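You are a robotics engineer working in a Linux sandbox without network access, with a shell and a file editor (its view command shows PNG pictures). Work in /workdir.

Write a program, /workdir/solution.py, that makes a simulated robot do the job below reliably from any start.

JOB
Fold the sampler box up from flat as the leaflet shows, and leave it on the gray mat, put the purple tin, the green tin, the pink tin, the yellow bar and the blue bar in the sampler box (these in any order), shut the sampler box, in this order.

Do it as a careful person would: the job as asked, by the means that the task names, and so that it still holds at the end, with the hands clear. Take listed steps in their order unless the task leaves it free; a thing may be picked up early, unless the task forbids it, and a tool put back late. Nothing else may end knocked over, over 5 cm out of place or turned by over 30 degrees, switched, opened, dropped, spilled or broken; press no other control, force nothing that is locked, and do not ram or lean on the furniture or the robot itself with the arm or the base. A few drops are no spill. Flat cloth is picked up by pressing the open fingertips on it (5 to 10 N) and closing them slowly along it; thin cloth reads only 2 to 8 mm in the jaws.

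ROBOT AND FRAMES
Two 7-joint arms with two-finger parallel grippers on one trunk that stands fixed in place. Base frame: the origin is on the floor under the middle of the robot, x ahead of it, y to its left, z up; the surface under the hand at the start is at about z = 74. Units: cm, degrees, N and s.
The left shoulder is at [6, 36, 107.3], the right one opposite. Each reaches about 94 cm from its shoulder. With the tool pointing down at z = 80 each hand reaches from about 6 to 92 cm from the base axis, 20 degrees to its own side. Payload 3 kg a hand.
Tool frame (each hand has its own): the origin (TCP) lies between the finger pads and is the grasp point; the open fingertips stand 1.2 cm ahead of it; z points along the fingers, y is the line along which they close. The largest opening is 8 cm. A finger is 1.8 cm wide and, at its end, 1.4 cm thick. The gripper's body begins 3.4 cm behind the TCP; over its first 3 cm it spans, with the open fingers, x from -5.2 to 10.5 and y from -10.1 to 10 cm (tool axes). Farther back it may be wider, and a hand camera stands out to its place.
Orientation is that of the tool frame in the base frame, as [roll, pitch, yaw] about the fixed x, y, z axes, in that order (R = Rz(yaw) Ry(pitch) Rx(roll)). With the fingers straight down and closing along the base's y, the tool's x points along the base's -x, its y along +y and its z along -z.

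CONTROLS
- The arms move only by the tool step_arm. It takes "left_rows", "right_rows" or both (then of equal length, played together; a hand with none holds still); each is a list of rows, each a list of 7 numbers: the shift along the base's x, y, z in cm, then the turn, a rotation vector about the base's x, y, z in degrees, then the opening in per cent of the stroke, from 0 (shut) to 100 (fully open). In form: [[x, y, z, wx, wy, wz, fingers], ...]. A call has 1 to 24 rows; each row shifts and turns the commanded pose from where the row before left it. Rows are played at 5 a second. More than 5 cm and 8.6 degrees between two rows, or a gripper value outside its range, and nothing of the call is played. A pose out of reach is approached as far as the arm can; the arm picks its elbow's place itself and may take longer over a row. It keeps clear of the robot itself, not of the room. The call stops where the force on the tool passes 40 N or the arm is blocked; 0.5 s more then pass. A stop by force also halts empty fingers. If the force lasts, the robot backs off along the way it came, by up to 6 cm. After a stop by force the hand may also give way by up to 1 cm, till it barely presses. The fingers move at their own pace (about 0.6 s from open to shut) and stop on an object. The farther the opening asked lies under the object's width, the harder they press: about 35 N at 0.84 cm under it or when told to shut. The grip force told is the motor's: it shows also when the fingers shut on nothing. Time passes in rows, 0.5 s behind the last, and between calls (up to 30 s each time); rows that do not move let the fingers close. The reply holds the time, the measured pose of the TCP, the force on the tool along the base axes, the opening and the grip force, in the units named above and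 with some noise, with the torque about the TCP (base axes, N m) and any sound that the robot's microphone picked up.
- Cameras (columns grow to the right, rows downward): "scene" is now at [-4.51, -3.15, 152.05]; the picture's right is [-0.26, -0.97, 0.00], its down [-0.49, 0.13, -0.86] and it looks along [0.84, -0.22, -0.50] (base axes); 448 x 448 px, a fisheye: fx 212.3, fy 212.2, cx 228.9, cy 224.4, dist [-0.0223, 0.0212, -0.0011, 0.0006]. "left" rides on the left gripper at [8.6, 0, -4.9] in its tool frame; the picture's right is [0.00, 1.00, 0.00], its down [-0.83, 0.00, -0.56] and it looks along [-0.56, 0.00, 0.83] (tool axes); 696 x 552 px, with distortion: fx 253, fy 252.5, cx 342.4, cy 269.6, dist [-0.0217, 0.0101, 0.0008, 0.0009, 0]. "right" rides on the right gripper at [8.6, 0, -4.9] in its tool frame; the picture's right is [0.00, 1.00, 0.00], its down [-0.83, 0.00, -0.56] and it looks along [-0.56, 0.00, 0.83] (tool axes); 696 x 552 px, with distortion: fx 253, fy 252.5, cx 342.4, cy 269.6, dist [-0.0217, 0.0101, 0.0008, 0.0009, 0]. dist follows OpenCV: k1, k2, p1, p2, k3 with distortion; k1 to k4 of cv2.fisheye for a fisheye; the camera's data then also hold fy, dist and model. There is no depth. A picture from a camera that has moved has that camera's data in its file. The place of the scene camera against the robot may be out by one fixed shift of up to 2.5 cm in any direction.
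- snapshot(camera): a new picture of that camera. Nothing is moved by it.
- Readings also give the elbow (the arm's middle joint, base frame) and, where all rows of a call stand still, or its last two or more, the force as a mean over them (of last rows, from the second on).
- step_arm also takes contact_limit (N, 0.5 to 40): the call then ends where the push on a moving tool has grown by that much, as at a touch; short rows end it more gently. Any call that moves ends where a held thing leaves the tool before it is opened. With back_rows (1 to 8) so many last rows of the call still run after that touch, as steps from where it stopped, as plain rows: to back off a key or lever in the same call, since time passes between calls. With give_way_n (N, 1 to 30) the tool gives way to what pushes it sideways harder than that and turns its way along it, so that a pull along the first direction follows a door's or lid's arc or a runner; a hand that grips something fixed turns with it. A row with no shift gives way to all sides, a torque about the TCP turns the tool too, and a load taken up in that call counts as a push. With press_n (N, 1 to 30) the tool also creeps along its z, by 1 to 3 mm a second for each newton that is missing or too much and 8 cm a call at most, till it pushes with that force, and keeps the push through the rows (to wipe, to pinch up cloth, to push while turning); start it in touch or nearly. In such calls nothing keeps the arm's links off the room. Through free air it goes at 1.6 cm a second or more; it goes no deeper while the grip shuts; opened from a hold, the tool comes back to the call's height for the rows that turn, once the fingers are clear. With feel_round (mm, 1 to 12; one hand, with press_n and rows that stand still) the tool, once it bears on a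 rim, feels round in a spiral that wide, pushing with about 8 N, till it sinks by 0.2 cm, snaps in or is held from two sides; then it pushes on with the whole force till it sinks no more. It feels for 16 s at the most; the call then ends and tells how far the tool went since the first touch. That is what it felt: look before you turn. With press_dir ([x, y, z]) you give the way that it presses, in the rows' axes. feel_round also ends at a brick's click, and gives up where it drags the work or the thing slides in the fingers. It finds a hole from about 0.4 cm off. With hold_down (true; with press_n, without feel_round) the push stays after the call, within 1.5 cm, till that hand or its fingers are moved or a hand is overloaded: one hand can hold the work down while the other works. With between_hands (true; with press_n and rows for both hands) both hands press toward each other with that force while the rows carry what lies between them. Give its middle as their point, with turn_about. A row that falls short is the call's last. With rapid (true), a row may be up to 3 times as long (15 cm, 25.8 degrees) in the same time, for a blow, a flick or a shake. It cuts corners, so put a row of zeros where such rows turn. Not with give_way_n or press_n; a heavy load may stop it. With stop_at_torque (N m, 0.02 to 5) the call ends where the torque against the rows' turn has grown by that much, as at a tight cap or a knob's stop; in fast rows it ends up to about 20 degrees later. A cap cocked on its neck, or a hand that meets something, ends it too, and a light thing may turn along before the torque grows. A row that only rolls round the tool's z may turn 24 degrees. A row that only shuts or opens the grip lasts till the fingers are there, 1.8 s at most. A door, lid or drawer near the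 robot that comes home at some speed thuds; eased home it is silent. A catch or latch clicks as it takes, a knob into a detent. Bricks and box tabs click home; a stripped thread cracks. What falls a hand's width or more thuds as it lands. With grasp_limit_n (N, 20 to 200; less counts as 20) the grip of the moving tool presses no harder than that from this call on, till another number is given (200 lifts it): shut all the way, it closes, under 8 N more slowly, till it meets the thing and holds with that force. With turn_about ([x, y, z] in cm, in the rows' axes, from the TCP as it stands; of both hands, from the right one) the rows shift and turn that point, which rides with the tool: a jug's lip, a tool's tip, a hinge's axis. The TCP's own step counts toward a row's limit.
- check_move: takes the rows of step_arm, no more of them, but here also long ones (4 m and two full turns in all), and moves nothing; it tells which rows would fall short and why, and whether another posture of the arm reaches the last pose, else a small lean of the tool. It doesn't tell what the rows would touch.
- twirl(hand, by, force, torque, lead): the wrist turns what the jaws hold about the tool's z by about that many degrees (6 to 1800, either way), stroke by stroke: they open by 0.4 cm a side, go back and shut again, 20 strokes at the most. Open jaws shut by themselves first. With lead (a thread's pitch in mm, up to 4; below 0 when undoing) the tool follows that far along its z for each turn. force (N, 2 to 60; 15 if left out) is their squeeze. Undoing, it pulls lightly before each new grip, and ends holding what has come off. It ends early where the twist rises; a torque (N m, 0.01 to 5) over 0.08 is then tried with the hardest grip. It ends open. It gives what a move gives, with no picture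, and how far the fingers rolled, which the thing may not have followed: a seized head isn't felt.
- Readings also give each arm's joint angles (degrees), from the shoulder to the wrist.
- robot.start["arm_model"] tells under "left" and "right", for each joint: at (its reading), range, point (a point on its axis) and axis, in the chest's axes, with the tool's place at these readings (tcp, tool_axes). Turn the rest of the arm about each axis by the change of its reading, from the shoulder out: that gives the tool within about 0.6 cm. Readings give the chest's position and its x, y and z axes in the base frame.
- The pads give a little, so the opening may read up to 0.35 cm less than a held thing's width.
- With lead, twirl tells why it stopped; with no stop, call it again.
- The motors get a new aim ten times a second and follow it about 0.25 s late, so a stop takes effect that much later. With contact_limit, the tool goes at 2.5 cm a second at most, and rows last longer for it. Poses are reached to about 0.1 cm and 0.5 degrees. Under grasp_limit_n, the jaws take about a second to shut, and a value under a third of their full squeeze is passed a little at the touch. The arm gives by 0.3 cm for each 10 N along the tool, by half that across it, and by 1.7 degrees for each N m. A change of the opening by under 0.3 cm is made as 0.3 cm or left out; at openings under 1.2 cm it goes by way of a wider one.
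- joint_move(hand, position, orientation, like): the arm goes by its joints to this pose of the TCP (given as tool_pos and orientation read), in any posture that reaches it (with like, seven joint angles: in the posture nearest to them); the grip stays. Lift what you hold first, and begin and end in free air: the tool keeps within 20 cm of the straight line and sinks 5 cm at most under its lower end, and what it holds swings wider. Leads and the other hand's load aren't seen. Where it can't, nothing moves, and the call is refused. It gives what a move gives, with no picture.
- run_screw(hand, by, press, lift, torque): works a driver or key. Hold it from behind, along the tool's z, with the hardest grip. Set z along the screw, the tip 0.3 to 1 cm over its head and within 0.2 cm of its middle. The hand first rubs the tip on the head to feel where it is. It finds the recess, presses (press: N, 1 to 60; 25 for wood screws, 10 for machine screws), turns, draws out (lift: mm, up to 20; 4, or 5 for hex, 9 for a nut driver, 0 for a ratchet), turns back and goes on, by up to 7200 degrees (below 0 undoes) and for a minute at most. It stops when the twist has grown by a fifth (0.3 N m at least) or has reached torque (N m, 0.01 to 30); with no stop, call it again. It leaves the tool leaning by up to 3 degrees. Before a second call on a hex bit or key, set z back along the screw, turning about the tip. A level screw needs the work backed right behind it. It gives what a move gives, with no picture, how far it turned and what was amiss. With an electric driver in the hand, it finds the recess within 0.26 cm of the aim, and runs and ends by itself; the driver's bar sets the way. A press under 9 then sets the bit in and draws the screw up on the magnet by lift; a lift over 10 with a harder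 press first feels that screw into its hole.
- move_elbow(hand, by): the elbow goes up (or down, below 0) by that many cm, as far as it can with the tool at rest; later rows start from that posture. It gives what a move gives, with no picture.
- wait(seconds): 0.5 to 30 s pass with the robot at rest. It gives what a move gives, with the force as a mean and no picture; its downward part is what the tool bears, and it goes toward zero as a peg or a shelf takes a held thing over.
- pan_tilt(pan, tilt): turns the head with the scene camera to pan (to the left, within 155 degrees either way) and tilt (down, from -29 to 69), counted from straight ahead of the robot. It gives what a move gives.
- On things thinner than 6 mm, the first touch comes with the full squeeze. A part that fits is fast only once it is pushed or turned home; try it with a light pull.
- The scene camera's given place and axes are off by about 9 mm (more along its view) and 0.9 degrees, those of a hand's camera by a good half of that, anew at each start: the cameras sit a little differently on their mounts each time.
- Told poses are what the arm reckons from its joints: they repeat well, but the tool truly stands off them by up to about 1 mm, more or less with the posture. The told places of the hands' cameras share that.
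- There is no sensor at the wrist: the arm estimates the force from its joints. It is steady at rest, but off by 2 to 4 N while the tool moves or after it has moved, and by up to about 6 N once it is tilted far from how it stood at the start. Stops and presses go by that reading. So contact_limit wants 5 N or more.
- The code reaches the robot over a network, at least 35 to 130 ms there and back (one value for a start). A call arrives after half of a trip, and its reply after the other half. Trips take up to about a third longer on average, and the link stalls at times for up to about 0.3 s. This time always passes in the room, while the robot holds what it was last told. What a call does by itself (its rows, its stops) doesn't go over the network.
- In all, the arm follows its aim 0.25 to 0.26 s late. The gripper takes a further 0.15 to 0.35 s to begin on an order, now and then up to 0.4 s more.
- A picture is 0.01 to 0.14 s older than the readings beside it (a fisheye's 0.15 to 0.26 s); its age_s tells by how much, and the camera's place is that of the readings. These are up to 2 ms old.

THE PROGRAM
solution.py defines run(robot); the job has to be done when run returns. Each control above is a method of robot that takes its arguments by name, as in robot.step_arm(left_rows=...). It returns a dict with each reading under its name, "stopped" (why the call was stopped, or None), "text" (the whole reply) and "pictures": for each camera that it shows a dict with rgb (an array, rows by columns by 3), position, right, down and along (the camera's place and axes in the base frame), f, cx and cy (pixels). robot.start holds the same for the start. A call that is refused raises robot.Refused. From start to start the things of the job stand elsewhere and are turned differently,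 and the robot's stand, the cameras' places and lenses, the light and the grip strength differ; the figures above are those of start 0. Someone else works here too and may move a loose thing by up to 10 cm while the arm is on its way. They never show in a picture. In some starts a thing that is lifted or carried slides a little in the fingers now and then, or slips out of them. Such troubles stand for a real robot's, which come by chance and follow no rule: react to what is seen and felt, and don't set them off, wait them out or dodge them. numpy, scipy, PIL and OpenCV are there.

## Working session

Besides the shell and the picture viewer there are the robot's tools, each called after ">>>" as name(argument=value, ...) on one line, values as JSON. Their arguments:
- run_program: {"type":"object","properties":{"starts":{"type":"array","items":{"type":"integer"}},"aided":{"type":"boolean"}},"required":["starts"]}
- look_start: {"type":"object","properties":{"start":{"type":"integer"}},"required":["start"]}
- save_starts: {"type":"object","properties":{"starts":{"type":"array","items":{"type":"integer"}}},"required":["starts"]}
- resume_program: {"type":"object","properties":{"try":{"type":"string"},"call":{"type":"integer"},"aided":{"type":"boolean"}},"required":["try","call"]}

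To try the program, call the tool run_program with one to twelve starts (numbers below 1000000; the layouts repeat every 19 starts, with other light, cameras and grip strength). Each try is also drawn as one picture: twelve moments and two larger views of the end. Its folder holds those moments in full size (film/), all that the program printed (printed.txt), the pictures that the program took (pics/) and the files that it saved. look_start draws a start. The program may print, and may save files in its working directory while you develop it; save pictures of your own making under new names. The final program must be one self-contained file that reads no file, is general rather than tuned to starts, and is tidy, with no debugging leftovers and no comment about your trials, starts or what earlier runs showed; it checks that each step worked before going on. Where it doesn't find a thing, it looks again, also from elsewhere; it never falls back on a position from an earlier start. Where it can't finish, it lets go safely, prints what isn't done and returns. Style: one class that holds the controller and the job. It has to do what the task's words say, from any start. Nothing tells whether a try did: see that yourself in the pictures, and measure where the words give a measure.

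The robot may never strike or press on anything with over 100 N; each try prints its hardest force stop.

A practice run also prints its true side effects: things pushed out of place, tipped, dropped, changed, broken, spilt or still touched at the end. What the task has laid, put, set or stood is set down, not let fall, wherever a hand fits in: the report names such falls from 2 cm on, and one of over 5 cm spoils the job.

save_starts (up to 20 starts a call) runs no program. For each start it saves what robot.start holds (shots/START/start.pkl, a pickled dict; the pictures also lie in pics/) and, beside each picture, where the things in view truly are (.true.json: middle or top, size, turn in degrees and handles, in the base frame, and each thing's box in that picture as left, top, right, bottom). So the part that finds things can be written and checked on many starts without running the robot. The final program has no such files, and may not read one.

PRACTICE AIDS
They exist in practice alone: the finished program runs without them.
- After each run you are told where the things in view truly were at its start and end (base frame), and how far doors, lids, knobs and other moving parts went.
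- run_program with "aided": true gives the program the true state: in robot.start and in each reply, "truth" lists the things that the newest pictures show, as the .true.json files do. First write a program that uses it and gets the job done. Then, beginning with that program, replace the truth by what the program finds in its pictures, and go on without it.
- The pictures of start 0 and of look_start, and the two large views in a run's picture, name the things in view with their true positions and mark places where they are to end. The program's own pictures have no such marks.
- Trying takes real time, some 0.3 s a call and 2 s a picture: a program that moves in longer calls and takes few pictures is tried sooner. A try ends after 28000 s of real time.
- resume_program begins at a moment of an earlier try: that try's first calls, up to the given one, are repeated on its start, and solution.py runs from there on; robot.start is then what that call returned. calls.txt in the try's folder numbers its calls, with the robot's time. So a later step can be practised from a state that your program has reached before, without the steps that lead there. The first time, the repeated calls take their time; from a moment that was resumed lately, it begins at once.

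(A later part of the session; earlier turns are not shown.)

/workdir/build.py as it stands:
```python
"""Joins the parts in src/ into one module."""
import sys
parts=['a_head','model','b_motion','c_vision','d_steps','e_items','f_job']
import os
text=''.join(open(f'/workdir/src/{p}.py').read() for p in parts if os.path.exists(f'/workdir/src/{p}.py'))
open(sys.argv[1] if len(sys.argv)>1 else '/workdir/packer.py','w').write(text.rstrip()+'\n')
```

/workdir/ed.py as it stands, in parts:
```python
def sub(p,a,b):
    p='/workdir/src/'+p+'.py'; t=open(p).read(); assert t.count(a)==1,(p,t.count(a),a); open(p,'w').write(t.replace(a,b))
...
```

```bash
cd /workdir && cat src/d_steps.py
```

```text
    # ------------------------------------------------------------------ folding

    def slide_box(self, x, y):
        """Drags the box under the right hand's fingertips to a place, its lid to the right, unless it is there."""
        def error():
            return np.array([x, y, MAT_Z]) - self.origin, wrap(180 - self.state['yaw'])

        shift, twist = error()
        if np.linalg.norm(shift) < 2.2 and abs(twist) < 6:
            return
        grip = 17 if self.state['near side'] > 20 else 11.5
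        self.move(left=[self.at((0, -14, 20), -90, gap=8)], right=[self.at((0, grip, 10), 0, gap=8)])
        self.look()
        self.go('right', [self.at((0, grip, 1.3), 0, step=2), self.at((0, grip, 0.45), 0, step=0.4)])
        for _ in range(5):
            shift, twist = error()
            if np.linalg.norm(shift) < 0.8 and abs(twist) < 2.5:
                break
            (place, turned), more = self.pose('right'), 1.25 * twist + np.clip(twist, -3, 3)
            goal = self.origin + shift + turn(UP, twist) @ (place - self.origin)
            path = [dict(rows=2), dict(place=goal, turned=turn(UP, more) @ turned, step=1.0, rows=max(3, abs(more) / 2.5))]
            self.go('right', path, press_n=8, press_dir=[0, 0, -1])
            self.state = self.find_box([self.view('left')])
            self.look('left')
        self.rise(10, 'right')

    def pin(self, hand, y, **other):
        """Holds the blank down with open fingertips."""
        self.move(**{hand: [self.at((0, y, 10), 0, gap=8)]}, **other)
        self.look()
        self.go(hand, [self.at((0, y, 1.4), 0, step=2.5), self.at((0, y, 0.55), 0, step=0.5)])
        self.press(hand, 26)

    def lift_edge(self, hand, hinge, out, width, facing, first, arc):
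        """Raises a flat panel by its cut edge with the back of a finger, and follows `arc` under it.

        A short first stroke sets the crease, so that the edge stands high enough to get under it.
        """
        def at(reach, z, **more):
            return self.at(hinge + out * reach + UP * (z + floor), facing, edge=-out, gap=0, **more)

        def start(z):
            return [at(width + 0.6, z, step=0.25), at(width + 0.1, z, step=0.25), at(width - 0.6, z, step=0.35)]

        floor = 0.0
        self.go(hand, [at(width - 2.4, 8)])
        self.look(hand)
        self.go(hand, [at(width - 2.4, 2, step=2.5), at(width - 2.4, 0.7, step=0.7)])
        self.go(hand, [at(width - 2.4, -0.1, step=0.2), dict(rows=1)])
        floor = self.tips(hand)[2] - CARD
        self.go(hand, [at(width - 2.4, 0.8), at(width + 0.7, 0.8), at(width + 0.7, 0.55)], onward=True)
        self.note('floor %.3f' % floor)
        stroke = [at(width * cos(a) - 0.6, 0.1 + width * sin(a), step=0.33 if a < 15 else 0.5)
                  for a in np.arange(10, first + 1, 9.5)]
        self.go(hand, start(0.1) + stroke + [at(width + 0.7, width * sin(first), step=0.9), at(width + 0.7, 0.55, step=1)])
        self.note('one')
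        self.go(hand, start(0.35 if first > 40 else 0.16) + [at(reach, z, step=0.55) for reach, z in arc], contact_limit=16)
        self.note('two')

    def fold(self, hand, hinge, out, width, facing, end, hold, lean=0):
        """Raises a flat panel and bends it on to the angle `end`, from which it springs back."""
        hinge, out = np.array([*hinge, 0.0]), np.array([*out, 0.0])

        def at(angle, **more):
            radius = width - 1.1
            point = (hinge + out * (radius * cos(angle) + 0.15 * sin(angle))
                     + UP * (HINGE_Z + radius * sin(angle) - 0.15 * cos(angle)))
            return self.at(point, facing, lean * np.clip((angle - 84) / 50, 0, 1), edge=-out, **more)

        self.lift_edge(hand, hinge, out, width, facing, 29,
                       [(width * cos(a) - 0.5, width * sin(a) - 0.45) for a in (20, 32, 44, 56, 68)])
        self.go(hand, [at(a) for a in np.linspace(84, end - 12, 6)] + [at(end, step=0.25)])
        self.note('end')
        if hold:
            self.wait(hold)
        self.go(hand, [at(a) for a in np.linspace(end - 18, 55, 6)] + [dict(by=UP * 6)])

    def fold_side(self, side):
        """The hand whose shoulder is farther off folds the near side, the other one the far side."""
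        hand, holder, end = ('left', 'right', -1) if side > 0 else ('right', 'left', 1)
        self.pin(holder, -11.5 * end, **{hand: [self.at((13.4 * side, 5.5 * end, 10), 90 * end, gap=0)]})
        self.fold(hand, (SIDE_X * side, 5.5 * end), (side, 0), WALL, 90 * end, 146, 4)
        self.rise(10)

    def fold_ear(self, side, end):
        """One hand clamps the side while the other sweeps its ear in and squeezes it against the side."""
        hand, holder = ('right', 'left') if end > 0 else ('left', 'right')

        def clamp(x, z, **more):
            return self.at((side * x, -5 * end, z), -90 * end, -20 * end, **more)

        def at(x, y, z=3.15, **more):
            return self.at((side * x, end * y, z), 90 * end, 12 * end, **more)

        def sweep(angle, z=3.15, **more):
            return at(SIDE_X - 3.9 * sin(angle) + 3.2, EAR_Y + 3.9 * cos(angle), z, **more)

        self.move(**{holder: [clamp(9.7, 9, gap=4)], hand: [sweep(-38, 9, gap=5)]})
        self.look()
        self.go(holder, [clamp(9.7, 8), clamp(9.7, 3, step=1.7)])
        self.go(holder, [clamp(9.5, 3, gap=0, rows=5), clamp(9.3, 3, rows=2)], grasp_limit_n=20)
        self.look(hand)
        self.go(hand, [sweep(-38, 8), sweep(-38, step=1.7)] + [sweep(a) for a in range(-20, 121, 14)])
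        self.go(hand, [at(SIDE_X - 0.2, 3.9, rows=2), at(SIDE_X - 0.21, 3.9, gap=0.65, ramp=True, rows=6), dict(rows=5)])
        self.note('pinch')
        self.go(hand, [at(SIDE_X - 0.2, 3.9, gap=5, ramp=True, rows=4), *map(sweep, (120, 100, 80, 65)), sweep(65, 9, step=2)])
        self.go(holder, [dict(gap=3, rows=4), dict(by=UP * 6, step=2)])

    def roll_front(self):
        """Raises the front wall, creases its top, rolls the inner wall down over the ears and clicks it home."""
        x = 5.8

        def edge(y, z, lean, toward, **more):
            return self.at((x, y - WALL_Y, z), 0, -lean, edge=toward * TO_LID, gap=0.7, **more)

        def pads(inner, outer, z, **more):
            return self.at((x, (inner + outer) / 2 - WALL_Y, z), 0, gap=inner - outer, ramp=True, **more)

        self.move(left=[self.at((x, -18, 10), 0, gap=0)], right=[self.at((0, 6.8, 10), 90, 12, gap=0)])
        self.look()
        self.go('right', [self.at((0, 6.8, 2.4), 90, 12, step=2), self.at((0, 6.8, 1.5), 90, 12, step=0.4)])
        self.press('right', 20)
        knee = WALL + WALL_TOP / 2
        self.lift_edge('left', np.array([x, -WALL_Y - knee, 0]), -TO_LID, INNER + WALL_TOP / 2, 0, 48,
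                       [(10.55 * cos(a) - knee, 10.55 * sin(a) - 0.85) for a in (15, 30, 45, 60)])
        self.look('left', front=42, top=17, inner=19)
        self.go('left', [edge(-2.5, 9.05, 10, 1, step=0.7), edge(0.5, 9.25, 22, 1, step=0.7), edge(2.6, 8.95, 35, 1, step=0.7)])
        self.note('up')
        self.go('left', [edge(0.6, 6.7, 35, -1, step=0.25), edge(0.8, 5.8, 35, -1, step=0.25)])
        self.note('on')
        self.go('right', [dict(by=UP * 1.5, step=0.5), self.at((0, 16, 5), 90, 15, gap=8, step=2)])
        self.go('left', [edge(0.85, 5.2, 35, -1, step=0.2), edge(0.85, 4.6, 35, -1, step=0.2)], onward=True)
        self.note('creased')
        self.go('right', [self.at((0, 16, 1.3), 90, 15, step=2), self.at((0, 16, 0.7), 90, 15, step=0.4)])
        self.press('right', 15)
        self.go('left', [edge(0.9, 6.2, 35, -1, step=0.3), pads(3.6, 2.9, 6.4, step=0.5), pads(3.9, -3.7, 6.3, rows=6)], onward=True)
        self.note('astride')
        self.latch_front()

    def latch_front(self):
        x = 5.8

        def pads(inner, outer, z, **more):
            return self.at((x, (inner + outer) / 2 - WALL_Y, z), 0, gap=inner - outer, ramp=True, **more)

        stops = ((3.9, -3.5, 5.0), (3.8, -2.4, 3.9), (3.3, -1.1, 2.9), (2.8, -0.5, 1.9), (2.5, -0.3, 1.15))
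        self.go('left', [pads(*stop, step=0.4) for stop in stops], onward=True, contact_limit=22, grasp_limit_n=200)
        self.note('in')
        self.go('right', [dict(by=UP * 3, step=0.6)], onward=True)
        self.go('left', [pads(1.1, -0.15, 1.15, rows=5), pads(1.1, -0.15, 0.85, rows=2)], onward=True)
        self.note('pads')
        self.go('left', [dict(gap=0, rows=6)], grasp_limit_n=20)
        self.note('shut')
        for _ in range(10):
            self.go('left', [dict(by=-UP * 0.2, rows=2)], onward=True)
            if 'click' in self.now['text'] or self.now['left_contact_force'][2] > 34:
                break
        self.note('down')
        if 'click' not in self.now['text']:
            raise RuntimeError('the front wall did not click home')
        self.go('left', [pads(0.6, 0, 1.0, step=0.4), pads(1.6, -0.9, 1.0, rows=5)], onward=True)
        self.press('left', 27)
        self.note('seat')
        self.rise(10)

    def fold_lid_part(self, side, end, hold):
        """Folds a wing of the lid, or with side 0 its flap, while the left hand holds the lid down."""
        def holder(z, y=14.8, **more):
            return self.at((-1.7 * side or -2, y + (side == 0), z + 0.5), 90, -35, **more)

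        edge_y = WALL_Y + WALL + LID
        hinge, out, facing = ((WING_X * side, 23.6), (side, 0), 90) if side else ((5.5, edge_y), (0, 1), 0)
        self.move(left=[holder(9, 6, gap=8)], right=[dict(rows=2), self.at((*np.add(hinge, 3.4 * np.array(out)), 9), facing, gap=0)])
        self.look('right')
        self.go('left', [holder(7.5, 12), holder(1.4, step=2.5), holder(0.55, step=0.5)])
        self.press('left', 26)
        self.fold('right', hinge, out, FLAP, facing, end, hold, lean=0 if side else 30)
        self.move(left=[holder(7.5, 12, step=2.5), holder(11, 0)], right=[dict(by=UP * 3)])

    def under_lid(self, back, reach=2.5, **more):
        """The right fingertips under the lid's far edge, with the back wall and the lid in line at that angle."""
        far = (WALL + LID + 0.1) * np.array([cos(back), sin(back)]) + 0.15 * np.array([sin(back), -cos(back)])
        way = max(back, 45)
        y, z = far + [WALL_Y, HINGE_Z] - reach * np.array([cos(way), sin(way)]) + [0.64, -0.64]
        return self.at((0, y, z), 90, 45, **more)

    def raise_back(self):
        """Tilts the box by its front wall to get a finger under the lid, and raises the back wall with it."""
        def roll(tilt, z=1.45, **more):
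            return self.at((0, -7.3 + 0.4 * (cos(tilt) - 1) - z * sin(tilt), 0.4 * sin(tilt) + z * cos(tilt)), 0, -tilt, **more)

        self.move(left=[roll(0, 10, gap=4)], right=[self.at((0, 31, 10), 90, 20, gap=2)])
        self.look()
        self.move(left=[roll(0, 8), roll(0, step=2)], right=[self.at((0, 32, 9), 90, 45), self.at((0, 32, 5), 90, 45)])
        self.go('left', [dict(gap=0, rows=7)], grasp_limit_n=25)
        self.go('left', [roll(tilt) for tilt in (4, 8, 12, 16)])
        self.go('right', [self.under_lid(23, step=1.5)])
        self.go('left', [roll(tilt) for tilt in (12, 8, 4, 0)])
        self.press('left', 15)
        self.go('right', [self.under_lid(a, 2.5 - 0.7 * a / 90) for a in np.linspace(28, 98, 14)])
        self.note('back')
        self.go('right', [self.under_lid(a) for a in np.linspace(90, 34, 7)] + [self.by(0, 4, -1)])
        self.go('left', [dict(gap=4, rows=4), dict(by=UP * 9, step=2)])

    # ------------------------------------------------------------------ shutting

    def shut_lid(self):
        """The right hand brings the lid over and then backs the box, while the left one tucks the flap in."""
        pivot = np.array([WALL_Y, RIM_Z])

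        def hold(y, z, **more):
            return self.at((0, y - 4.5 * cos(20), z - 4 * sin(20)), 0, -20, **more)

        def on_lid(angle, reach, **more):
            lift = CARD / 2 + 0.9 * abs(sin(angle - 45))
            y, z = pivot + reach * np.array([-sin(angle), cos(angle)]) + lift * np.array([cos(angle), sin(angle)])
            return self.at((0, y, z), 90, 45, **more)

        def astride(angle, flap, gap=3.5, above=0.0, **more):
            along, normal = np.array([-sin(angle), cos(angle)]), np.array([cos(angle), sin(angle)])
            jaws, outside = np.array([cos(20), sin(20)]), along * sin(flap) + normal * cos(flap)
            inset = (CARD / 2 * (cos(flap) - 1) - 3.5 * jaws @ outside) / sin(flap)
            y, z = pivot + (LID - inset) * along + CARD / 2 * normal - jaws * gap / 2 + above * np.array([-jaws[1], jaws[0]])
            return self.at((0, y, z), 0, -20, gap=gap, ramp=True, **more)

        def behind(y, z, **more):
            return self.at((0, y + 0.74, z - 0.52), 90, 35, **more)

        slope = self.state['back'] + 0.73 * self.state['lid']
        if slope < 85:
            self.move(left=[hold(-7.3, 11, gap=8)], right=[self.under_lid(slope - 6, -2, gap=0)])
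            self.look()
            slope = self.state['back'] + 0.73 * self.state['lid'] - 3
            self.move(left=[hold(-7.3, 6.8, step=2), hold(-7.3, 5.85, step=0.4)],
                      right=[self.under_lid(slope - 2, -1), self.under_lid(slope + 1, step=1.5)], grasp_limit_n=200)
            self.press('left', 10)
            self.go('right', [self.under_lid(a, 2.0) for a in np.arange(92, slope + 3, -6.5)[::-1]]
                    + [on_lid(a, 12.6) for a in (12, 18, 24, 29)])
            self.note('29')
            self.go('left', [dict(by=UP, step=0.7), hold(-13, 7.5, step=2), hold(-15, 16, gap=3.5)])
        else:
            self.move(left=[hold(-15, 16, gap=3.5)], right=[on_lid(-35, 12.6, gap=0)], grasp_limit_n=200)
            self.look()
            self.go('right', [on_lid(a, 12.6) for a in range(-27, 30, 7)])
        self.go('right', [on_lid(36, 12.6), on_lid(43, 12.3), on_lid(50, 11.8), on_lid(56, 11), on_lid(56, 6, step=1.2)])
        self.look('left', back=90, lid=55)
        self.go('left', [astride(56, 80, above=6), astride(56, 80, above=2), astride(60, 78, step=1)])
        self.note('taken')
        self.go('right', [self.by(0, 3, 0, step=1.5), behind(10, 7, gap=8), behind(9, 4.8, step=1.5), behind(7.7, 4.8, step=0.5)])
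        self.go('left', [astride(64, 88, rows=3), astride(65, 106, rows=4), dict(rows=2)])
        self.go('left', [astride(72, 104, rows=3), astride(77, 101, rows=3)], contact_limit=12)
        self.note('77')
        self.go('left', [astride(79, 100, 8, rows=8)])
        self.go('left', [astride(a, 179 - a, 8, rows=2) for a in (83, 87, 89.5)], contact_limit=12)
        self.note('down')
        self.wait(4)
        self.go('left', [dict(by=UP * 8, step=1)])
        self.go('right', [self.by(0, 2, 0, step=0.5), dict(by=UP * 10)])
```

```bash
cd /workdir && cat src/e_items.py src/f_job.py
```

```text
    # ------------------------------------------------------------------ packing

    def find_item(self, name):
        """Looks for an item from high up, first where it was lost. Gives it and the points of the other items."""
        lookouts = [(self.mat + (x, y), facing) for x, y, facing in ((-10, 30, 0), (-6, -2, -90), (-6, 16, -45), (-8, 44, 0), (4, 26, 60))]
        for spot, facing in ([] if self.lost is None else [(self.lost, -90)]) + lookouts:
            self.go('left', [self.at(self.local([*spot, MAT_Z + 22]) - CAMERA_OUT * turn(UP, facing)[:, 0], facing, gap=8)])
            self.lift_elbows()
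            view = self.view('left')
            seen = {each: self.spot([view], each, MAT_Z + 0.6, 0.1) for each in SLOTS}
            item = seen.pop(name)
            if item and item['misfit'] < 0.4:
                return item, np.vstack([np.zeros((0, 3))] + [other['points'] for other in seen.values() if other])
        raise RuntimeError(f'the {name} is not to be seen')

    def grip(self, name, item, others):
        """The facing and width at which to take an item, and how far the jaws may open.

        The fingers need room beside other items and the box's walls, and the camera a free view.
        """
        place, across = self.local(item['place']), item['yaw'] - self.state['yaw']
        if name.endswith('bar'):
            options = [(wrap(across + more), BAR_LENGTH if more % 180 else WIDTH['bar']) for more in range(0, 360, 90)]
        else:
            options = [(facing, WIDTH['tin']) for facing in range(-90, 91, 15)]
        rated = []
        for facing, width in options:
            room = 1.4
            for points, thickness in ((self.local(others), FINGER), (WALLS, 2.7)):
                aside, along, _ = np.abs((points - place) @ turn(UP, facing)).T
                room = np.min(along[(aside < 1.2) & (along > width / 2 - 0.3)] - width / 2 - thickness, initial=room)
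            eye = self.origin + self.axes @ (place + turn(UP, facing) @ (CAMERA_OUT, 0, 13))
            hidden = (self.first_hit(self.frames(self.state), eye, item['points'] + UP * 0.5)[1] < 1).mean()
            if room > 0.2 and abs(facing) < 110:
                worth = room - hidden - abs(facing) / 300 - 0.6 * (width - WIDTH[name[-3:]])
                rated.append((worth, facing, width, width + 2 * max(room - 0.2, 0.3)))
        if not rated:
            self.lost = None
            raise RuntimeError(f'the fingers have no room beside the {name}')
        return max(rated)[1:]

    def holds(self):
        return abs(self.now['left_finger_gap'] - self.load['width']) < 0.5

    def pick(self, name):
        """Two close views give the item's place and the height that it lies at; then the left hand takes it."""
        item, others = self.find_item(name)
        for _ in range(3):
            (x, y, _), (facing, _, gap), views = self.local(item['place']), self.grip(name, item, others), []
            aside = 5 * turn(UP, facing)[:, 1]
            for point in ((x, y, 9) + aside * np.sign(aside @ ((0, -15, 0) - np.array([x, y, 0]))), (x, y, 7.5)):
                self.go('left', [self.at(point, facing, gap=gap)])
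                views.append(self.view('left'))
            item = self.spot(views, name, MAT_Z + 0.6, 1.0) or self.spot(views[1:], name, MAT_Z + 0.6, 0.1)
            if not item:
                break
            if item['misfit'] < 0.2 and np.linalg.norm(self.local(item['place'])[:2] - (x, y)) < 2:
                return self.take(name, item, others)
        raise RuntimeError(f'the {name} was not where it had been seen')

    def take(self, name, item, others):
        """Near the box the fingers go less deep, so that the gripper's body stays above the walls."""
        (x, y, floor), (facing, width, gap) = self.local(item['place']), self.grip(name, item, others)
        floor = np.clip(floor, 0, 2.1)
        z = max(floor + 0.5, 1.15 if np.linalg.norm(WALLS - (x, y, 0), axis=1).min() < 11.5 else 0)
        self.go('left', [self.at((x, y, 7), facing, gap=gap)])
        self.go('left', [self.at((x, y, z), facing, step=0.5)], contact_limit=12)
        self.go('left', [dict(gap=0, rows=7)], grasp_limit_n=20)
        self.load, self.lost = dict(name=name, width=width, below=z - floor, source=self.pose('left')), None
        if not self.holds():
            raise RuntimeError(f'the fingers missed the {name}')
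        self.go('left', [self.at((x, y, 7 + self.load['below']), facing, step=2)])

    def set_down(self, path):
        """Lowers the held item along the path, as far as it goes freely, and lets go of it."""
        if not self.try_move(left=path, contact_limit=10):
            if not self.holds() or np.linalg.norm(self.pose('left')[0] - path[-1]['place']) > 1.2:
                raise RuntimeError(self.now['stopped'])
        gap, self.load = self.load['width'] + 0.7, None
        self.go('left', [dict(gap=gap, rows=4), dict(by=UP * 8, step=2)])

    def pack(self, name):
        """Every item comes in over the middle of the front wall, goes down there, and on to its slot just above the floor.

        A bar that had to be taken lengthwise is put down there, to be taken anew.
        """
        if not self.load:
            self.pick(name)
        (x, y, facing), below, lengthwise = SLOTS[name], self.load['below'], self.load['width'] == BAR_LENGTH
        facing, low = -90 if lengthwise else facing, max(1.2, CARD + below + 0.25)
        stops = [(0.4 * x, -1.5, low)] + ([] if lengthwise else [(x, min(y, -0.5), low), (x, y, low)])
        outside = [(0.4 * x, -13)] if self.tips('left')[1] < -15 else []
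        self.go('left', [self.at((*spot, 7 + below), facing) for spot in outside + [stops[0][:2]]])
        self.look('left')
        place, turned = self.pose('left')
        held = self.spot([self.view('left')], name, place[2] - TIP - below, 0.1)
        slid = (held['place'] - place) @ turned[:, 0] if held and held['misfit'] < 0.15 else 0.0
        shift = -turned[:, 0] @ self.axes * (slid if abs(slid) > 0.4 else 0.0)
        self.go('left', [self.at(shift + (*stops[0][:2], 7 + below), facing)])
        self.set_down([self.at(shift + stop, facing, step=0.5) for stop in stops])
        if lengthwise:
            self.lost = self.pose('left')[0][:2]

    def packed(self, *names):
        """Whether these items lie on the box's floor, clear of where the lid's wings and flap come down."""
        missing = set(names)
        for x, y in ((0, 6), (2.5, 9), (-2.5, 3)):
            self.go('left', [self.at((x, y, 12), -90)])
            self.lift_elbows()
            self.look('left')
            view = self.view('left')
            for name in list(missing):
                item = self.spot([view], name, MAT_Z + CARD, 0.1)
                if item and item['misfit'] < 0.25 and (np.abs(self.local(item['points'])[:, :2] - (0, 0.5)) < (8.5, 6.8)).all():
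                    missing.remove(name)
            if not missing:
                return True
        return False

    # ------------------------------------------------------------------ the job

    def retreat(self):
        """Takes the hands off the box, back the way they point, and lifts them clear. A held item stays held."""
        if self.load and not self.holds():
            self.load, self.lost = None, self.pose('left')[0][:2]
        paths = {}
        for hand in HANDS:
            gap = 0 if self.load and hand == 'left' else min(self.now[hand + '_finger_gap'] + 1.2, 8)
            back = -self.pose(hand)[1][:, 2] * np.clip(12 - self.tips(hand)[2], 0, 7)
            paths[hand] = [dict(by=UP * 0.2), dict(gap=gap, rows=4), dict(by=back, step=1)]
        self.try_move(**paths)
        self.rise(14)

    def attempt(self, step, action, done, tries=4):
        """Does a step and checks it, and tries again where it went wrong."""
        self.step = step
        for _ in range(tries):
            try:
                action()
            except RuntimeError as trouble:
                print(f'{step}: {trouble}')
                self.retreat()
            if done():
                return
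        raise RuntimeError(f'it did not work in {tries} tries')

    def bent(self, hinge, least):
        self.review([{hinge: angle} for angle in range(0, 121, 15)])
        return self.state[hinge] > least

    def posed(self, hinges, *options):
        """Whether the hinges are best explained by the last of the options."""
        self.review([dict(zip(hinges, option)) for option in options])
        return all(abs(self.state[hinge] - angle) < 18 for hinge, angle in zip(hinges, options[-1]))

    def latched(self):
        """A front wall that has clicked home locks itself, the sides and their front ears upright."""
        if self.posed(('front', 'top', 'inner'), *ROLL):
            self.locked = 'front', 'top', 'inner', 'near side', 'far side', 'near front ear', 'far front ear'
            self.state.update(dict.fromkeys(self.locked, 90.0))
        return self.locked

    def fold_up(self):
        """The box lies near the robot while the hands work beyond it, and farther out while they work on this side."""
        near, out = self.mat[0] - 7, np.clip(56, self.mat[0] - 6, self.mat[0] + 3)
        steps = [('near side', near, 72, self.fold_side, 1), ('far side', near, 72, self.fold_side, -1),
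                 ('far front ear', near, 78, self.fold_ear, -1, -1), ('far back ear', near, 78, self.fold_ear, -1, 1),
                 ('near front ear', out, 78, self.fold_ear, 1, -1), ('near back ear', out, 78, self.fold_ear, 1, 1),
                 ('front', out, None, self.roll_front),
                 ('near wing', out, 85, self.fold_lid_part, 1, 170, 2), ('far wing', out, 85, self.fold_lid_part, -1, 170, 2),
                 ('flap', out, 48, self.fold_lid_part, 0, 125, 0)]
        for hinge, x, least, action, *how in steps:
            self.attempt(f'fold the {hinge}', lambda: (self.slide_box(x, self.mat[1] - 3), action(*how)),
                         lambda: self.bent(hinge, least) if least else self.latched())
        self.attempt('raise the back wall', self.raise_back, lambda: self.posed(('back', 'lid'), (0, 0), (15, 0), (36, 0)))

    def work(self):
        self.step = 'find the blank'
        if not any(self.calibrate() for _ in range(3)):
            raise RuntimeError('the pictures do not agree on where it is')
        self.fold_up()
        for name in SLOTS:
            self.attempt(f'pack the {name}', lambda: self.pack(name), lambda: not self.load and self.lost is None and self.packed(name), 8)
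        self.step = 'check the contents'
        if not self.packed(*SLOTS):
            raise RuntimeError('an item has left its place')
        self.attempt('shut the lid', self.shut_lid, lambda: self.posed(('back', 'lid', 'flap'), *LID_POSES))

    def do_job(self):
        try:
            self.work()
            print('The box is folded, packed and shut.')
        except (RuntimeError, self.robot.Refused) as trouble:
            print(f'Not done: "{self.step}" and the steps after it ({trouble}).')
            self.let_go()

    def let_go(self):
        """Puts a held item back where it was taken and clears the hands."""
        try:
            self.retreat()
            if self.load:
                place, turned = self.load['source']
                self.go('left', [dict(place=place + UP * 10, turned=turned), dict(place=place + UP * 3, step=2)])
                self.set_down([dict(place=place, step=0.5)])
        except (RuntimeError, self.robot.Refused) as trouble:
            print(f'The hands are not clear ({trouble}).')


def run(robot):
    BoxPacker(robot).do_job()
```

```bash
cd /workdir && cat ed.py && python3 - <<'E'
from ed import *
sub(I,"held['misfit'] < 0.15","held['misfit'] < 0.22")
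E
python3 build.py && cp -r src src_056
```

```text
def sub(p,a,b):
    p='/workdir/src/'+p+'.py'; t=open(p).read(); assert t.count(a)==1,(p,t.count(a),a); open(p,'w').write(t.replace(a,b))
def between(p,a,b,new):
    p='/workdir/src/'+p+'.py'; t=open(p).read(); i=t.index(a); j=t.index(b,i) if b else len(t); open(p,'w').write(t[:i]+new+t[j:])
A,M,B,V,D,I,J='a_head','model','b_motion','c_vision','d_steps','e_items','f_job'
```

>>> run_program(starts=[49,42,45,20], aided=true)

```text
start 49: the program ran to its end; ended at 672 s after 388 calls; force stops 0; side effects: none; picture: runs/056_start49/film.png
truly, at the start (base frame, cm): sampler box middle [50.0, -8.2, 74.2], turned 169.0 degrees; gray mat top [52.1, -11.0, 74.0], turned -90.0 degrees; purple tin middle [48.4, 17.8, 75.9], turned -141.0 degrees; sampler box inside top [50.0, -8.3, 74.3], turned 169.0 degrees; green tin middle [42.8, 24.8, 75.9], turned -141.0 degrees; pink tin middle [37.1, 31.8, 75.9], turned -141.0 degrees; yellow bar middle [51.8, 25.6, 75.9], turned -141.0 degrees; blue bar middle [45.6, 33.4, 75.9], turned -141.0 degrees; sampler box left side middle [61.5, -10.5, 74.2], turned to -0.0 degrees (shut 90.0, open 0.0); sampler box front wall middle [52.0, 1.8, 74.2], turned to -0.0 degrees (shut 90.0, open 0.0); sampler box left front ear middle [63.5, -0.5, 74.2], turned to -0.0 degrees (shut 90.0, open 0.0); sampler box wall top middle [52.5, 4.7, 74.2], turned to -0.0 degrees (shut 90.0, open 0.0); sampler box inner wall middle [53.1, 7.5, 74.2], turned to -0.0 degrees (shut 90.0, open 0.0); sampler box back wall middle [48.0, -18.2, 74.2], turned to -0.0 degrees (shut 90.0, open 0.0); sampler box left back ear middle [59.5, -20.4, 74.2], turned to 0.0 degrees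 (shut 90.0, open 0.0); sampler box right side middle [38.5, -5.9, 74.2], turned to -0.0 degrees (shut 90.0, open 0.0)
truly, at the end (base frame, cm): sampler box wall top middle [55.2, -6.2, 79.4], turned to 88.4 degrees (shut 90.0, open 0.0); sampler box lid flap middle [55.2, -6.9, 77.4], turned to 88.4 degrees (shut 90.0, open 0.0); sampler box front wall middle [55.2, -5.9, 76.8], turned to 89.5 degrees (shut 90.0, open 0.0); sampler box lid middle [55.1, -14.1, 79.5], turned to 91.3 degrees (shut 90.0, open 0.0); sampler box right side middle [45.9, -13.4, 76.8], turned to 89.2 degrees (shut 90.0, open 0.0); sampler box left side middle [64.2, -13.6, 76.8], turned to 89.2 degrees (shut 90.0, open 0.0); guest towel middle [69.6, -60.2, 75.9], its own corners [[64.0, -49.3, 74.3], [62.4, -63.2, 75.9], [58.6, -71.2, 74.7], [71.5, -50.6, 79.0]], 33% lying open; sampler box back wall middle [55.0, -21.1, 76.8], turned to 87.8 degrees (shut 90.0, open 0.0); box leaflet middle [80.1, -11.0, 87.3], turned -90.0 degrees; cream prep board middle [45.7, 27.1, 74.5], turned -141.0 degrees
truly, parts that move: sampler box left side turns from 90 (shut) to 0 (open) degrees: -0 at the start, -0 to 139.7 on the way, 89.2 at the end; sampler box front wall turns from 90 (shut) to 0 (open) degrees: -0 at the start, -0 to 90.5 on the way, 89.5 at the end; sampler box left front ear turns from 90 (shut) to 0 (open) degrees: -0 at the start, -7.8 to 172 on the way, 89.6 at the end; sampler box wall top turns from 90 (shut) to 0 (open) degrees: -0 at the start, -0.1 to 97.5 on the way, 88.4 at the end; sampler box inner wall turns from 90 (shut) to 0 (open) degrees: -0 at the start, -0 to 107.7 on the way, 90.8 at the end; sampler box back wall turns from 90 (shut) to 0 (open) degrees: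 -0 at the start, -0.1 to 90.6 on the way, 87.8 at the end; sampler box left back ear turns from 90 (shut) to 0 (open) degrees: 0 at the start, -7.8 to 172 on the way, 91.6 at the end; sampler box right side turns from 90 (shut) to 0 (open) degrees: -0 at the start, -0 to 138.9 on the way, 89.2 at the end
The box is folded, packed and shut.

start 42: the program ran to its end; ended at 257 s after 174 calls; force stops 0; side effects: none; picture: runs/056_start42/film.png
truly, at the start (base frame, cm): sampler box middle [51.2, -7.1, 74.2], turned 152.0 degrees; gray mat top [52.1, -1.0, 74.0], turned -90.0 degrees; purple tin middle [51.0, 32.4, 75.9], turned 132.0 degrees; sampler box inside top [51.1, -7.3, 74.3], turned 152.0 degrees; green tin middle [57.7, 38.4, 75.9], turned 132.0 degrees; pink tin middle [64.5, 44.4, 75.9], turned 132.0 degrees; yellow bar middle [59.0, 29.4, 75.9], turned 132.0 degrees; blue bar middle [66.5, 36.0, 75.9], turned 132.0 degrees; sampler box front wall middle [55.9, 1.9, 74.2], turned to -0.0 degrees (shut 90.0, open 0.0); sampler box wall top middle [57.3, 4.5, 74.2], turned to -0.0 degrees (shut 90.0, open 0.0); sampler box inner wall middle [58.6, 7.0, 74.2], turned to -0.0 degrees (shut 90.0, open 0.0); sampler box left front ear middle [66.3, -3.6, 74.2], turned to -0.0 degrees (shut 90.0, open 0.0); sampler box left side middle [61.6, -12.6, 74.2], turned to -0.0 degrees (shut 90.0, open 0.0); sampler box right front ear middle [45.5, 7.3, 74.2], turned to -0.0 degrees (shut 90.0, open 0.0); sampler box right side middle [40.8, -1.7, 74.2], turned to 0.0 degrees (shut 90.0, open 0.0); sampler box back wall middle [46.5, -16.2, 74.2], turned to -0.0 degrees (shut 90.0, open 0.0)
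truly, at the end (base frame, cm): sampler box middle [54.4, -1.4, 74.2], turned 172.0 degrees; gray mat top [52.1, -1.0, 74.0], turned -90.0 degrees; purple tin middle [51.0, 32.4, 75.9], turned 132.0 degrees; sampler box inside top [54.3, -1.6, 74.3], turned 172.0 degrees; green tin middle [57.7, 38.4, 75.9], turned 132.0 degrees; pink tin middle [64.5, 44.4, 75.9], turned 132.0 degrees; yellow bar middle [59.0, 29.4, 75.9], turned 132.0 degrees; blue bar middle [66.5, 36.0, 75.9], turned 132.0 degrees; sampler box right front ear middle [48.7, 6.9, 77.3], turned to 86.9 degrees (shut 90.0, open 0.0); sampler box left front ear middle [62.0, 5.0, 77.2], turned to 87.7 degrees (shut 90.0, open 0.0); sampler box front wall middle [55.8, 8.7, 74.2], turned to 0.0 degrees (shut 90.0, open 0.0); sampler box wall top middle [56.2, 11.6, 74.2], turned to -0.1 degrees (shut 90.0, open 0.0); sampler box lid middle [51.6, -21.2, 74.2], turned to 0.0 degrees (shut 90.0, open 0.0); sampler box inner wall middle [56.6, 14.4, 74.2], turned to 0.1 degrees (shut 90.0, open 0.0); sampler box lid flap middle [50.4, -30.4, 74.2], turned to 0.0 degrees (shut 90.0, open 0.0); sampler box left lid wing middle [62.2, -23.0, 74.2], turned to 0.1 degrees (shut 90.0, open 0.0)
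truly, parts that move: sampler box front wall turns from 90 (shut) to 0 (open) degrees: -0 at the start, -0 to 0.5 on the way, 0 at the end; sampler box wall top turns from 90 (shut) to 0 (open) degrees: -0 at the start, -0.1 to -0 on the way, -0.1 at the end; sampler box inner wall turns from 90 (shut) to 0 (open) degrees: -0 at the start, -0 to 0.1 on the way, 0.1 at the end; sampler box left front ear turns from 90 (shut) to 0 (open) degrees: -0 at the start, -9.3 to 172 on the way, 87.7 at the end; sampler box left side turns from 90 (shut) to 0 (open) degrees: -0 at the start, -0 to 140.4 on the way, 80.9 at the end; sampler box right front ear turns from 90 (shut) to 0 (open) degrees: -0 at the start, -10.1 to 172 on the way, 86.9 at the end; sampler box right side turns from 90 (shut) to 0 (open) degrees: 0 at the start, 0 to 140.8 on the way, 78.9 at the end; sampler box back wall turns from 90 (shut) to 0 (open) degrees: -0 at the start, -0.6 to 0.1 on the way, -0 at the end
fold the near back ear: a pose is out of reach
again: fold the near back ear t=239 #161
fold the near back ear: a pose is out of reach
again: fold the near back ear t=257 #174
aborted

start 45: the program ran to its end; ended at 640 s after 364 calls; force stops 0; side effects: none; picture: runs/056_start45/film.png
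truly, at the start (base frame, cm): sampler box middle [57.2, -8.2, 74.2], turned -160.0 degrees; gray mat top [62.1, -11.0, 74.0], turned -90.0 degrees; purple tin middle [64.5, 22.4, 75.9], turned -104.0 degrees; sampler box inside top [57.3, -8.3, 74.3], turned -160.0 degrees; green tin middle [55.8, 24.6, 75.9], turned -104.0 degrees; pink tin middle [47.1, 26.8, 75.9], turned -104.0 degrees; yellow bar middle [62.5, 30.8, 75.9], turned -104.0 degrees; blue bar middle [52.8, 33.2, 75.9], turned -104.0 degrees; sampler box left back ear middle [71.7, -13.8, 74.2], turned to 0.0 degrees (shut 90.0, open 0.0); sampler box back wall middle [60.6, -17.8, 74.2], turned to -0.0 degrees (shut 90.0, open 0.0); sampler box left side middle [68.3, -4.3, 74.2], turned to 0.0 degrees (shut 90.0, open 0.0); sampler box left lid wing middle [74.1, -23.7, 74.2], turned to 0.0 degrees (shut 90.0, open 0.0); box leaflet middle [90.1, -11.0, 87.3], turned -90.0 degrees; sampler box lid middle [63.9, -27.0, 74.2], turned to 0.0 degrees (shut 90.0, open 0.0); cream prep board middle [56.7, 28.2, 74.5], turned -104.0 degrees; sampler box left front ear middle [64.9, 5.3, 74.2], turned to -0.0 degrees (shut 90.0, open 0.0)
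truly, at the end (base frame, cm): sampler box wall top middle [55.6, -4.8, 79.4], turned to 88.1 degrees (shut 90.0, open 0.0); sampler box front wall middle [55.6, -4.5, 76.8], turned to 89.5 degrees (shut 90.0, open 0.0); sampler box lid flap middle [55.6, -5.5, 77.3], turned to 87.7 degrees (shut 90.0, open 0.0); sampler box inner wall middle [55.6, -5.2, 76.8], turned to 91.1 degrees (shut 90.0, open 0.0); sampler box lid middle [55.9, -12.8, 79.4], turned to 92.1 degrees (shut 90.0, open 0.0); sampler box left side middle [65.0, -11.8, 76.8], turned to 89.2 degrees (shut 90.0, open 0.0); sampler box right side middle [46.7, -12.4, 76.8], turned to 89.2 degrees (shut 90.0, open 0.0); sampler box back wall middle [56.1, -19.8, 76.8], turned to 87.7 degrees (shut 90.0, open 0.0); cream prep board middle [56.7, 28.2, 74.5], turned -104.0 degrees; guest towel middle [79.6, -60.3, 75.9], its own corners [[74.0, -49.4, 74.3], [72.4, -63.2, 75.9], [68.6, -71.2, 74.7], [81.4, -50.6, 79.0]], 33% lying open; box leaflet middle [90.1, -11.0, 87.3], turned -90.0 degrees
truly, parts that move: sampler box left back ear turns from 90 (shut) to 0 (open) degrees: 0 at the start, -10.3 to 172 on the way, 89.5 at the end; sampler box back wall turns from 90 (shut) to 0 (open) degrees: -0 at the start, -0.4 to 90.6 on the way, 87.7 at the end; sampler box left side turns from 90 (shut) to 0 (open) degrees: 0 at the start, 0 to 140.9 on the way, 89.2 at the end; sampler box left lid wing turns from 90 (shut) to 0 (open) degrees: 0 at the start, 0 to 169.8 on the way, 95.3 at the end; sampler box lid turns from 90 (shut) to 0 (open) degrees: 0 at the start, -0.4 to 92.1 on the way, 92.1 at the end; sampler box left front ear turns from 90 (shut) to 0 (open) degrees: -0 at the start, -10.3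 to 172 on the way, 89.6 at the end; sampler box right lid wing turns from 90 (shut) to 0 (open) degrees: 0 at the start, 0 to 167.8 on the way, 94.4 at the end; sampler box lid flap turns from 90 (shut) to 0 (open) degrees: 0 at the start, 0 to 122.9 on the way, 87.7 at the end
The box is folded, packed and shut.

start 20: the program ran to its end; ended at 637 s after 378 calls; force stops 1, the hardest at 40 N; side effects: none; picture: runs/056_start20/film.png
truly, at the start (base frame, cm): sampler box middle [63.4, -13.1, 74.2], turned -176.0 degrees; gray mat top [62.1, -11.0, 74.0], turned -90.0 degrees; purple tin middle [78.3, 31.3, 75.9], turned -42.0 degrees; sampler box inside top [63.4, -13.3, 74.3], turned -176.0 degrees; green tin middle [72.2, 24.6, 75.9], turned -42.0 degrees; pink tin middle [66.1, 18.0, 75.9], turned -42.0 degrees; yellow bar middle [70.0, 33.5, 75.9], turned -42.0 degrees; blue bar middle [63.2, 26.1, 75.9], turned -42.0 degrees; sampler box back wall middle [64.1, -23.3, 74.2], turned to -0.0 degrees (shut 90.0, open 0.0); sampler box left back ear middle [75.8, -22.4, 74.2], turned to 0.0 degrees (shut 90.0, open 0.0); sampler box lid middle [64.9, -33.0, 74.2], turned to 0.0 degrees (shut 90.0, open 0.0); sampler box left side middle [75.1, -12.2, 74.2], turned to -0.0 degrees (shut 90.0, open 0.0); sampler box right back ear middle [52.4, -24.1, 74.2], turned to 0.0 degrees (shut 90.0, open 0.0); sampler box left lid wing middle [75.6, -32.5, 74.2], turned to 0.0 degrees (shut 90.0, open 0.0); box leaflet middle [90.1, -11.0, 87.3], turned -90.0 degrees; sampler box right side middle [51.6, -14.0, 74.2], turned to -0.0 degrees (shut 90.0, open 0.0)
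truly, at the end (base frame, cm): sampler box wall top middle [57.2, -5.4, 79.4], turned to 88.2 degrees (shut 90.0, open 0.0); sampler box front wall middle [57.2, -5.1, 76.8], turned to 89.5 degrees (shut 90.0, open 0.0); sampler box lid flap middle [57.1, -6.1, 77.2], turned to 87.7 degrees (shut 90.0, open 0.0); sampler box inner wall middle [57.2, -5.7, 76.8], turned to 91.0 degrees (shut 90.0, open 0.0); sampler box lid middle [56.8, -13.3, 79.4], turned to 92.0 degrees (shut 90.0, open 0.0); sampler box left side middle [66.0, -13.1, 76.8], turned to 89.2 degrees (shut 90.0, open 0.0); sampler box right side middle [47.7, -12.3, 76.8], turned to 89.2 degrees (shut 90.0, open 0.0); sampler box back wall middle [56.5, -20.4, 76.8], turned to 87.8 degrees (shut 90.0, open 0.0); guest towel middle [79.6, -60.2, 75.9], its own corners [[74.0, -49.3, 74.3], [72.4, -63.2, 75.9], [68.6, -71.2, 74.7], [81.5, -50.6, 79.0]], 33% lying open; cream prep board middle [69.5, 27.1, 74.5], turned -42.0 degrees; box leaflet middle [90.1, -11.0, 87.3], turned -90.0 degrees
truly, parts that move: sampler box back wall turns from 90 (shut) to 0 (open) degrees: -0 at the start, -0.1 to 90.6 on the way, 87.8 at the end; sampler box left back ear turns from 90 (shut) to 0 (open) degrees: 0 at the start, -9.1 to 172 on the way, 90.9 at the end; sampler box lid turns from 90 (shut) to 0 (open) degrees: 0 at the start, -0.8 to 92 on the way, 92 at the end; sampler box left side turns from 90 (shut) to 0 (open) degrees: -0 at the start, -0 to 140.3 on the way, 89.2 at the end; sampler box right back ear turns from 90 (shut) to 0 (open) degrees: 0 at the start, -9.8 to 172 on the way, 90.9 at the end; sampler box left lid wing turns from 90 (shut) to 0 (open) degrees: 0 at the start, 0 to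 170.2 on the way, 95.2 at the end; sampler box right side turns from 90 (shut) to 0 (open) degrees: -0 at the start, -0 to 140.7 on the way, 89.2 at the end; sampler box right lid wing turns from 90 (shut) to 0 (open) degrees: 0 at the start, 0 to 167 on the way, 93.5 at the end
fold the near side: stopped in row 15 (right hand): the force on the tool passed its limit at 40 N (the readings are from after the stop); the commanded pose is now the measured one
again: fold the near side t=57 #46
The box is folded, packed and shut.
```

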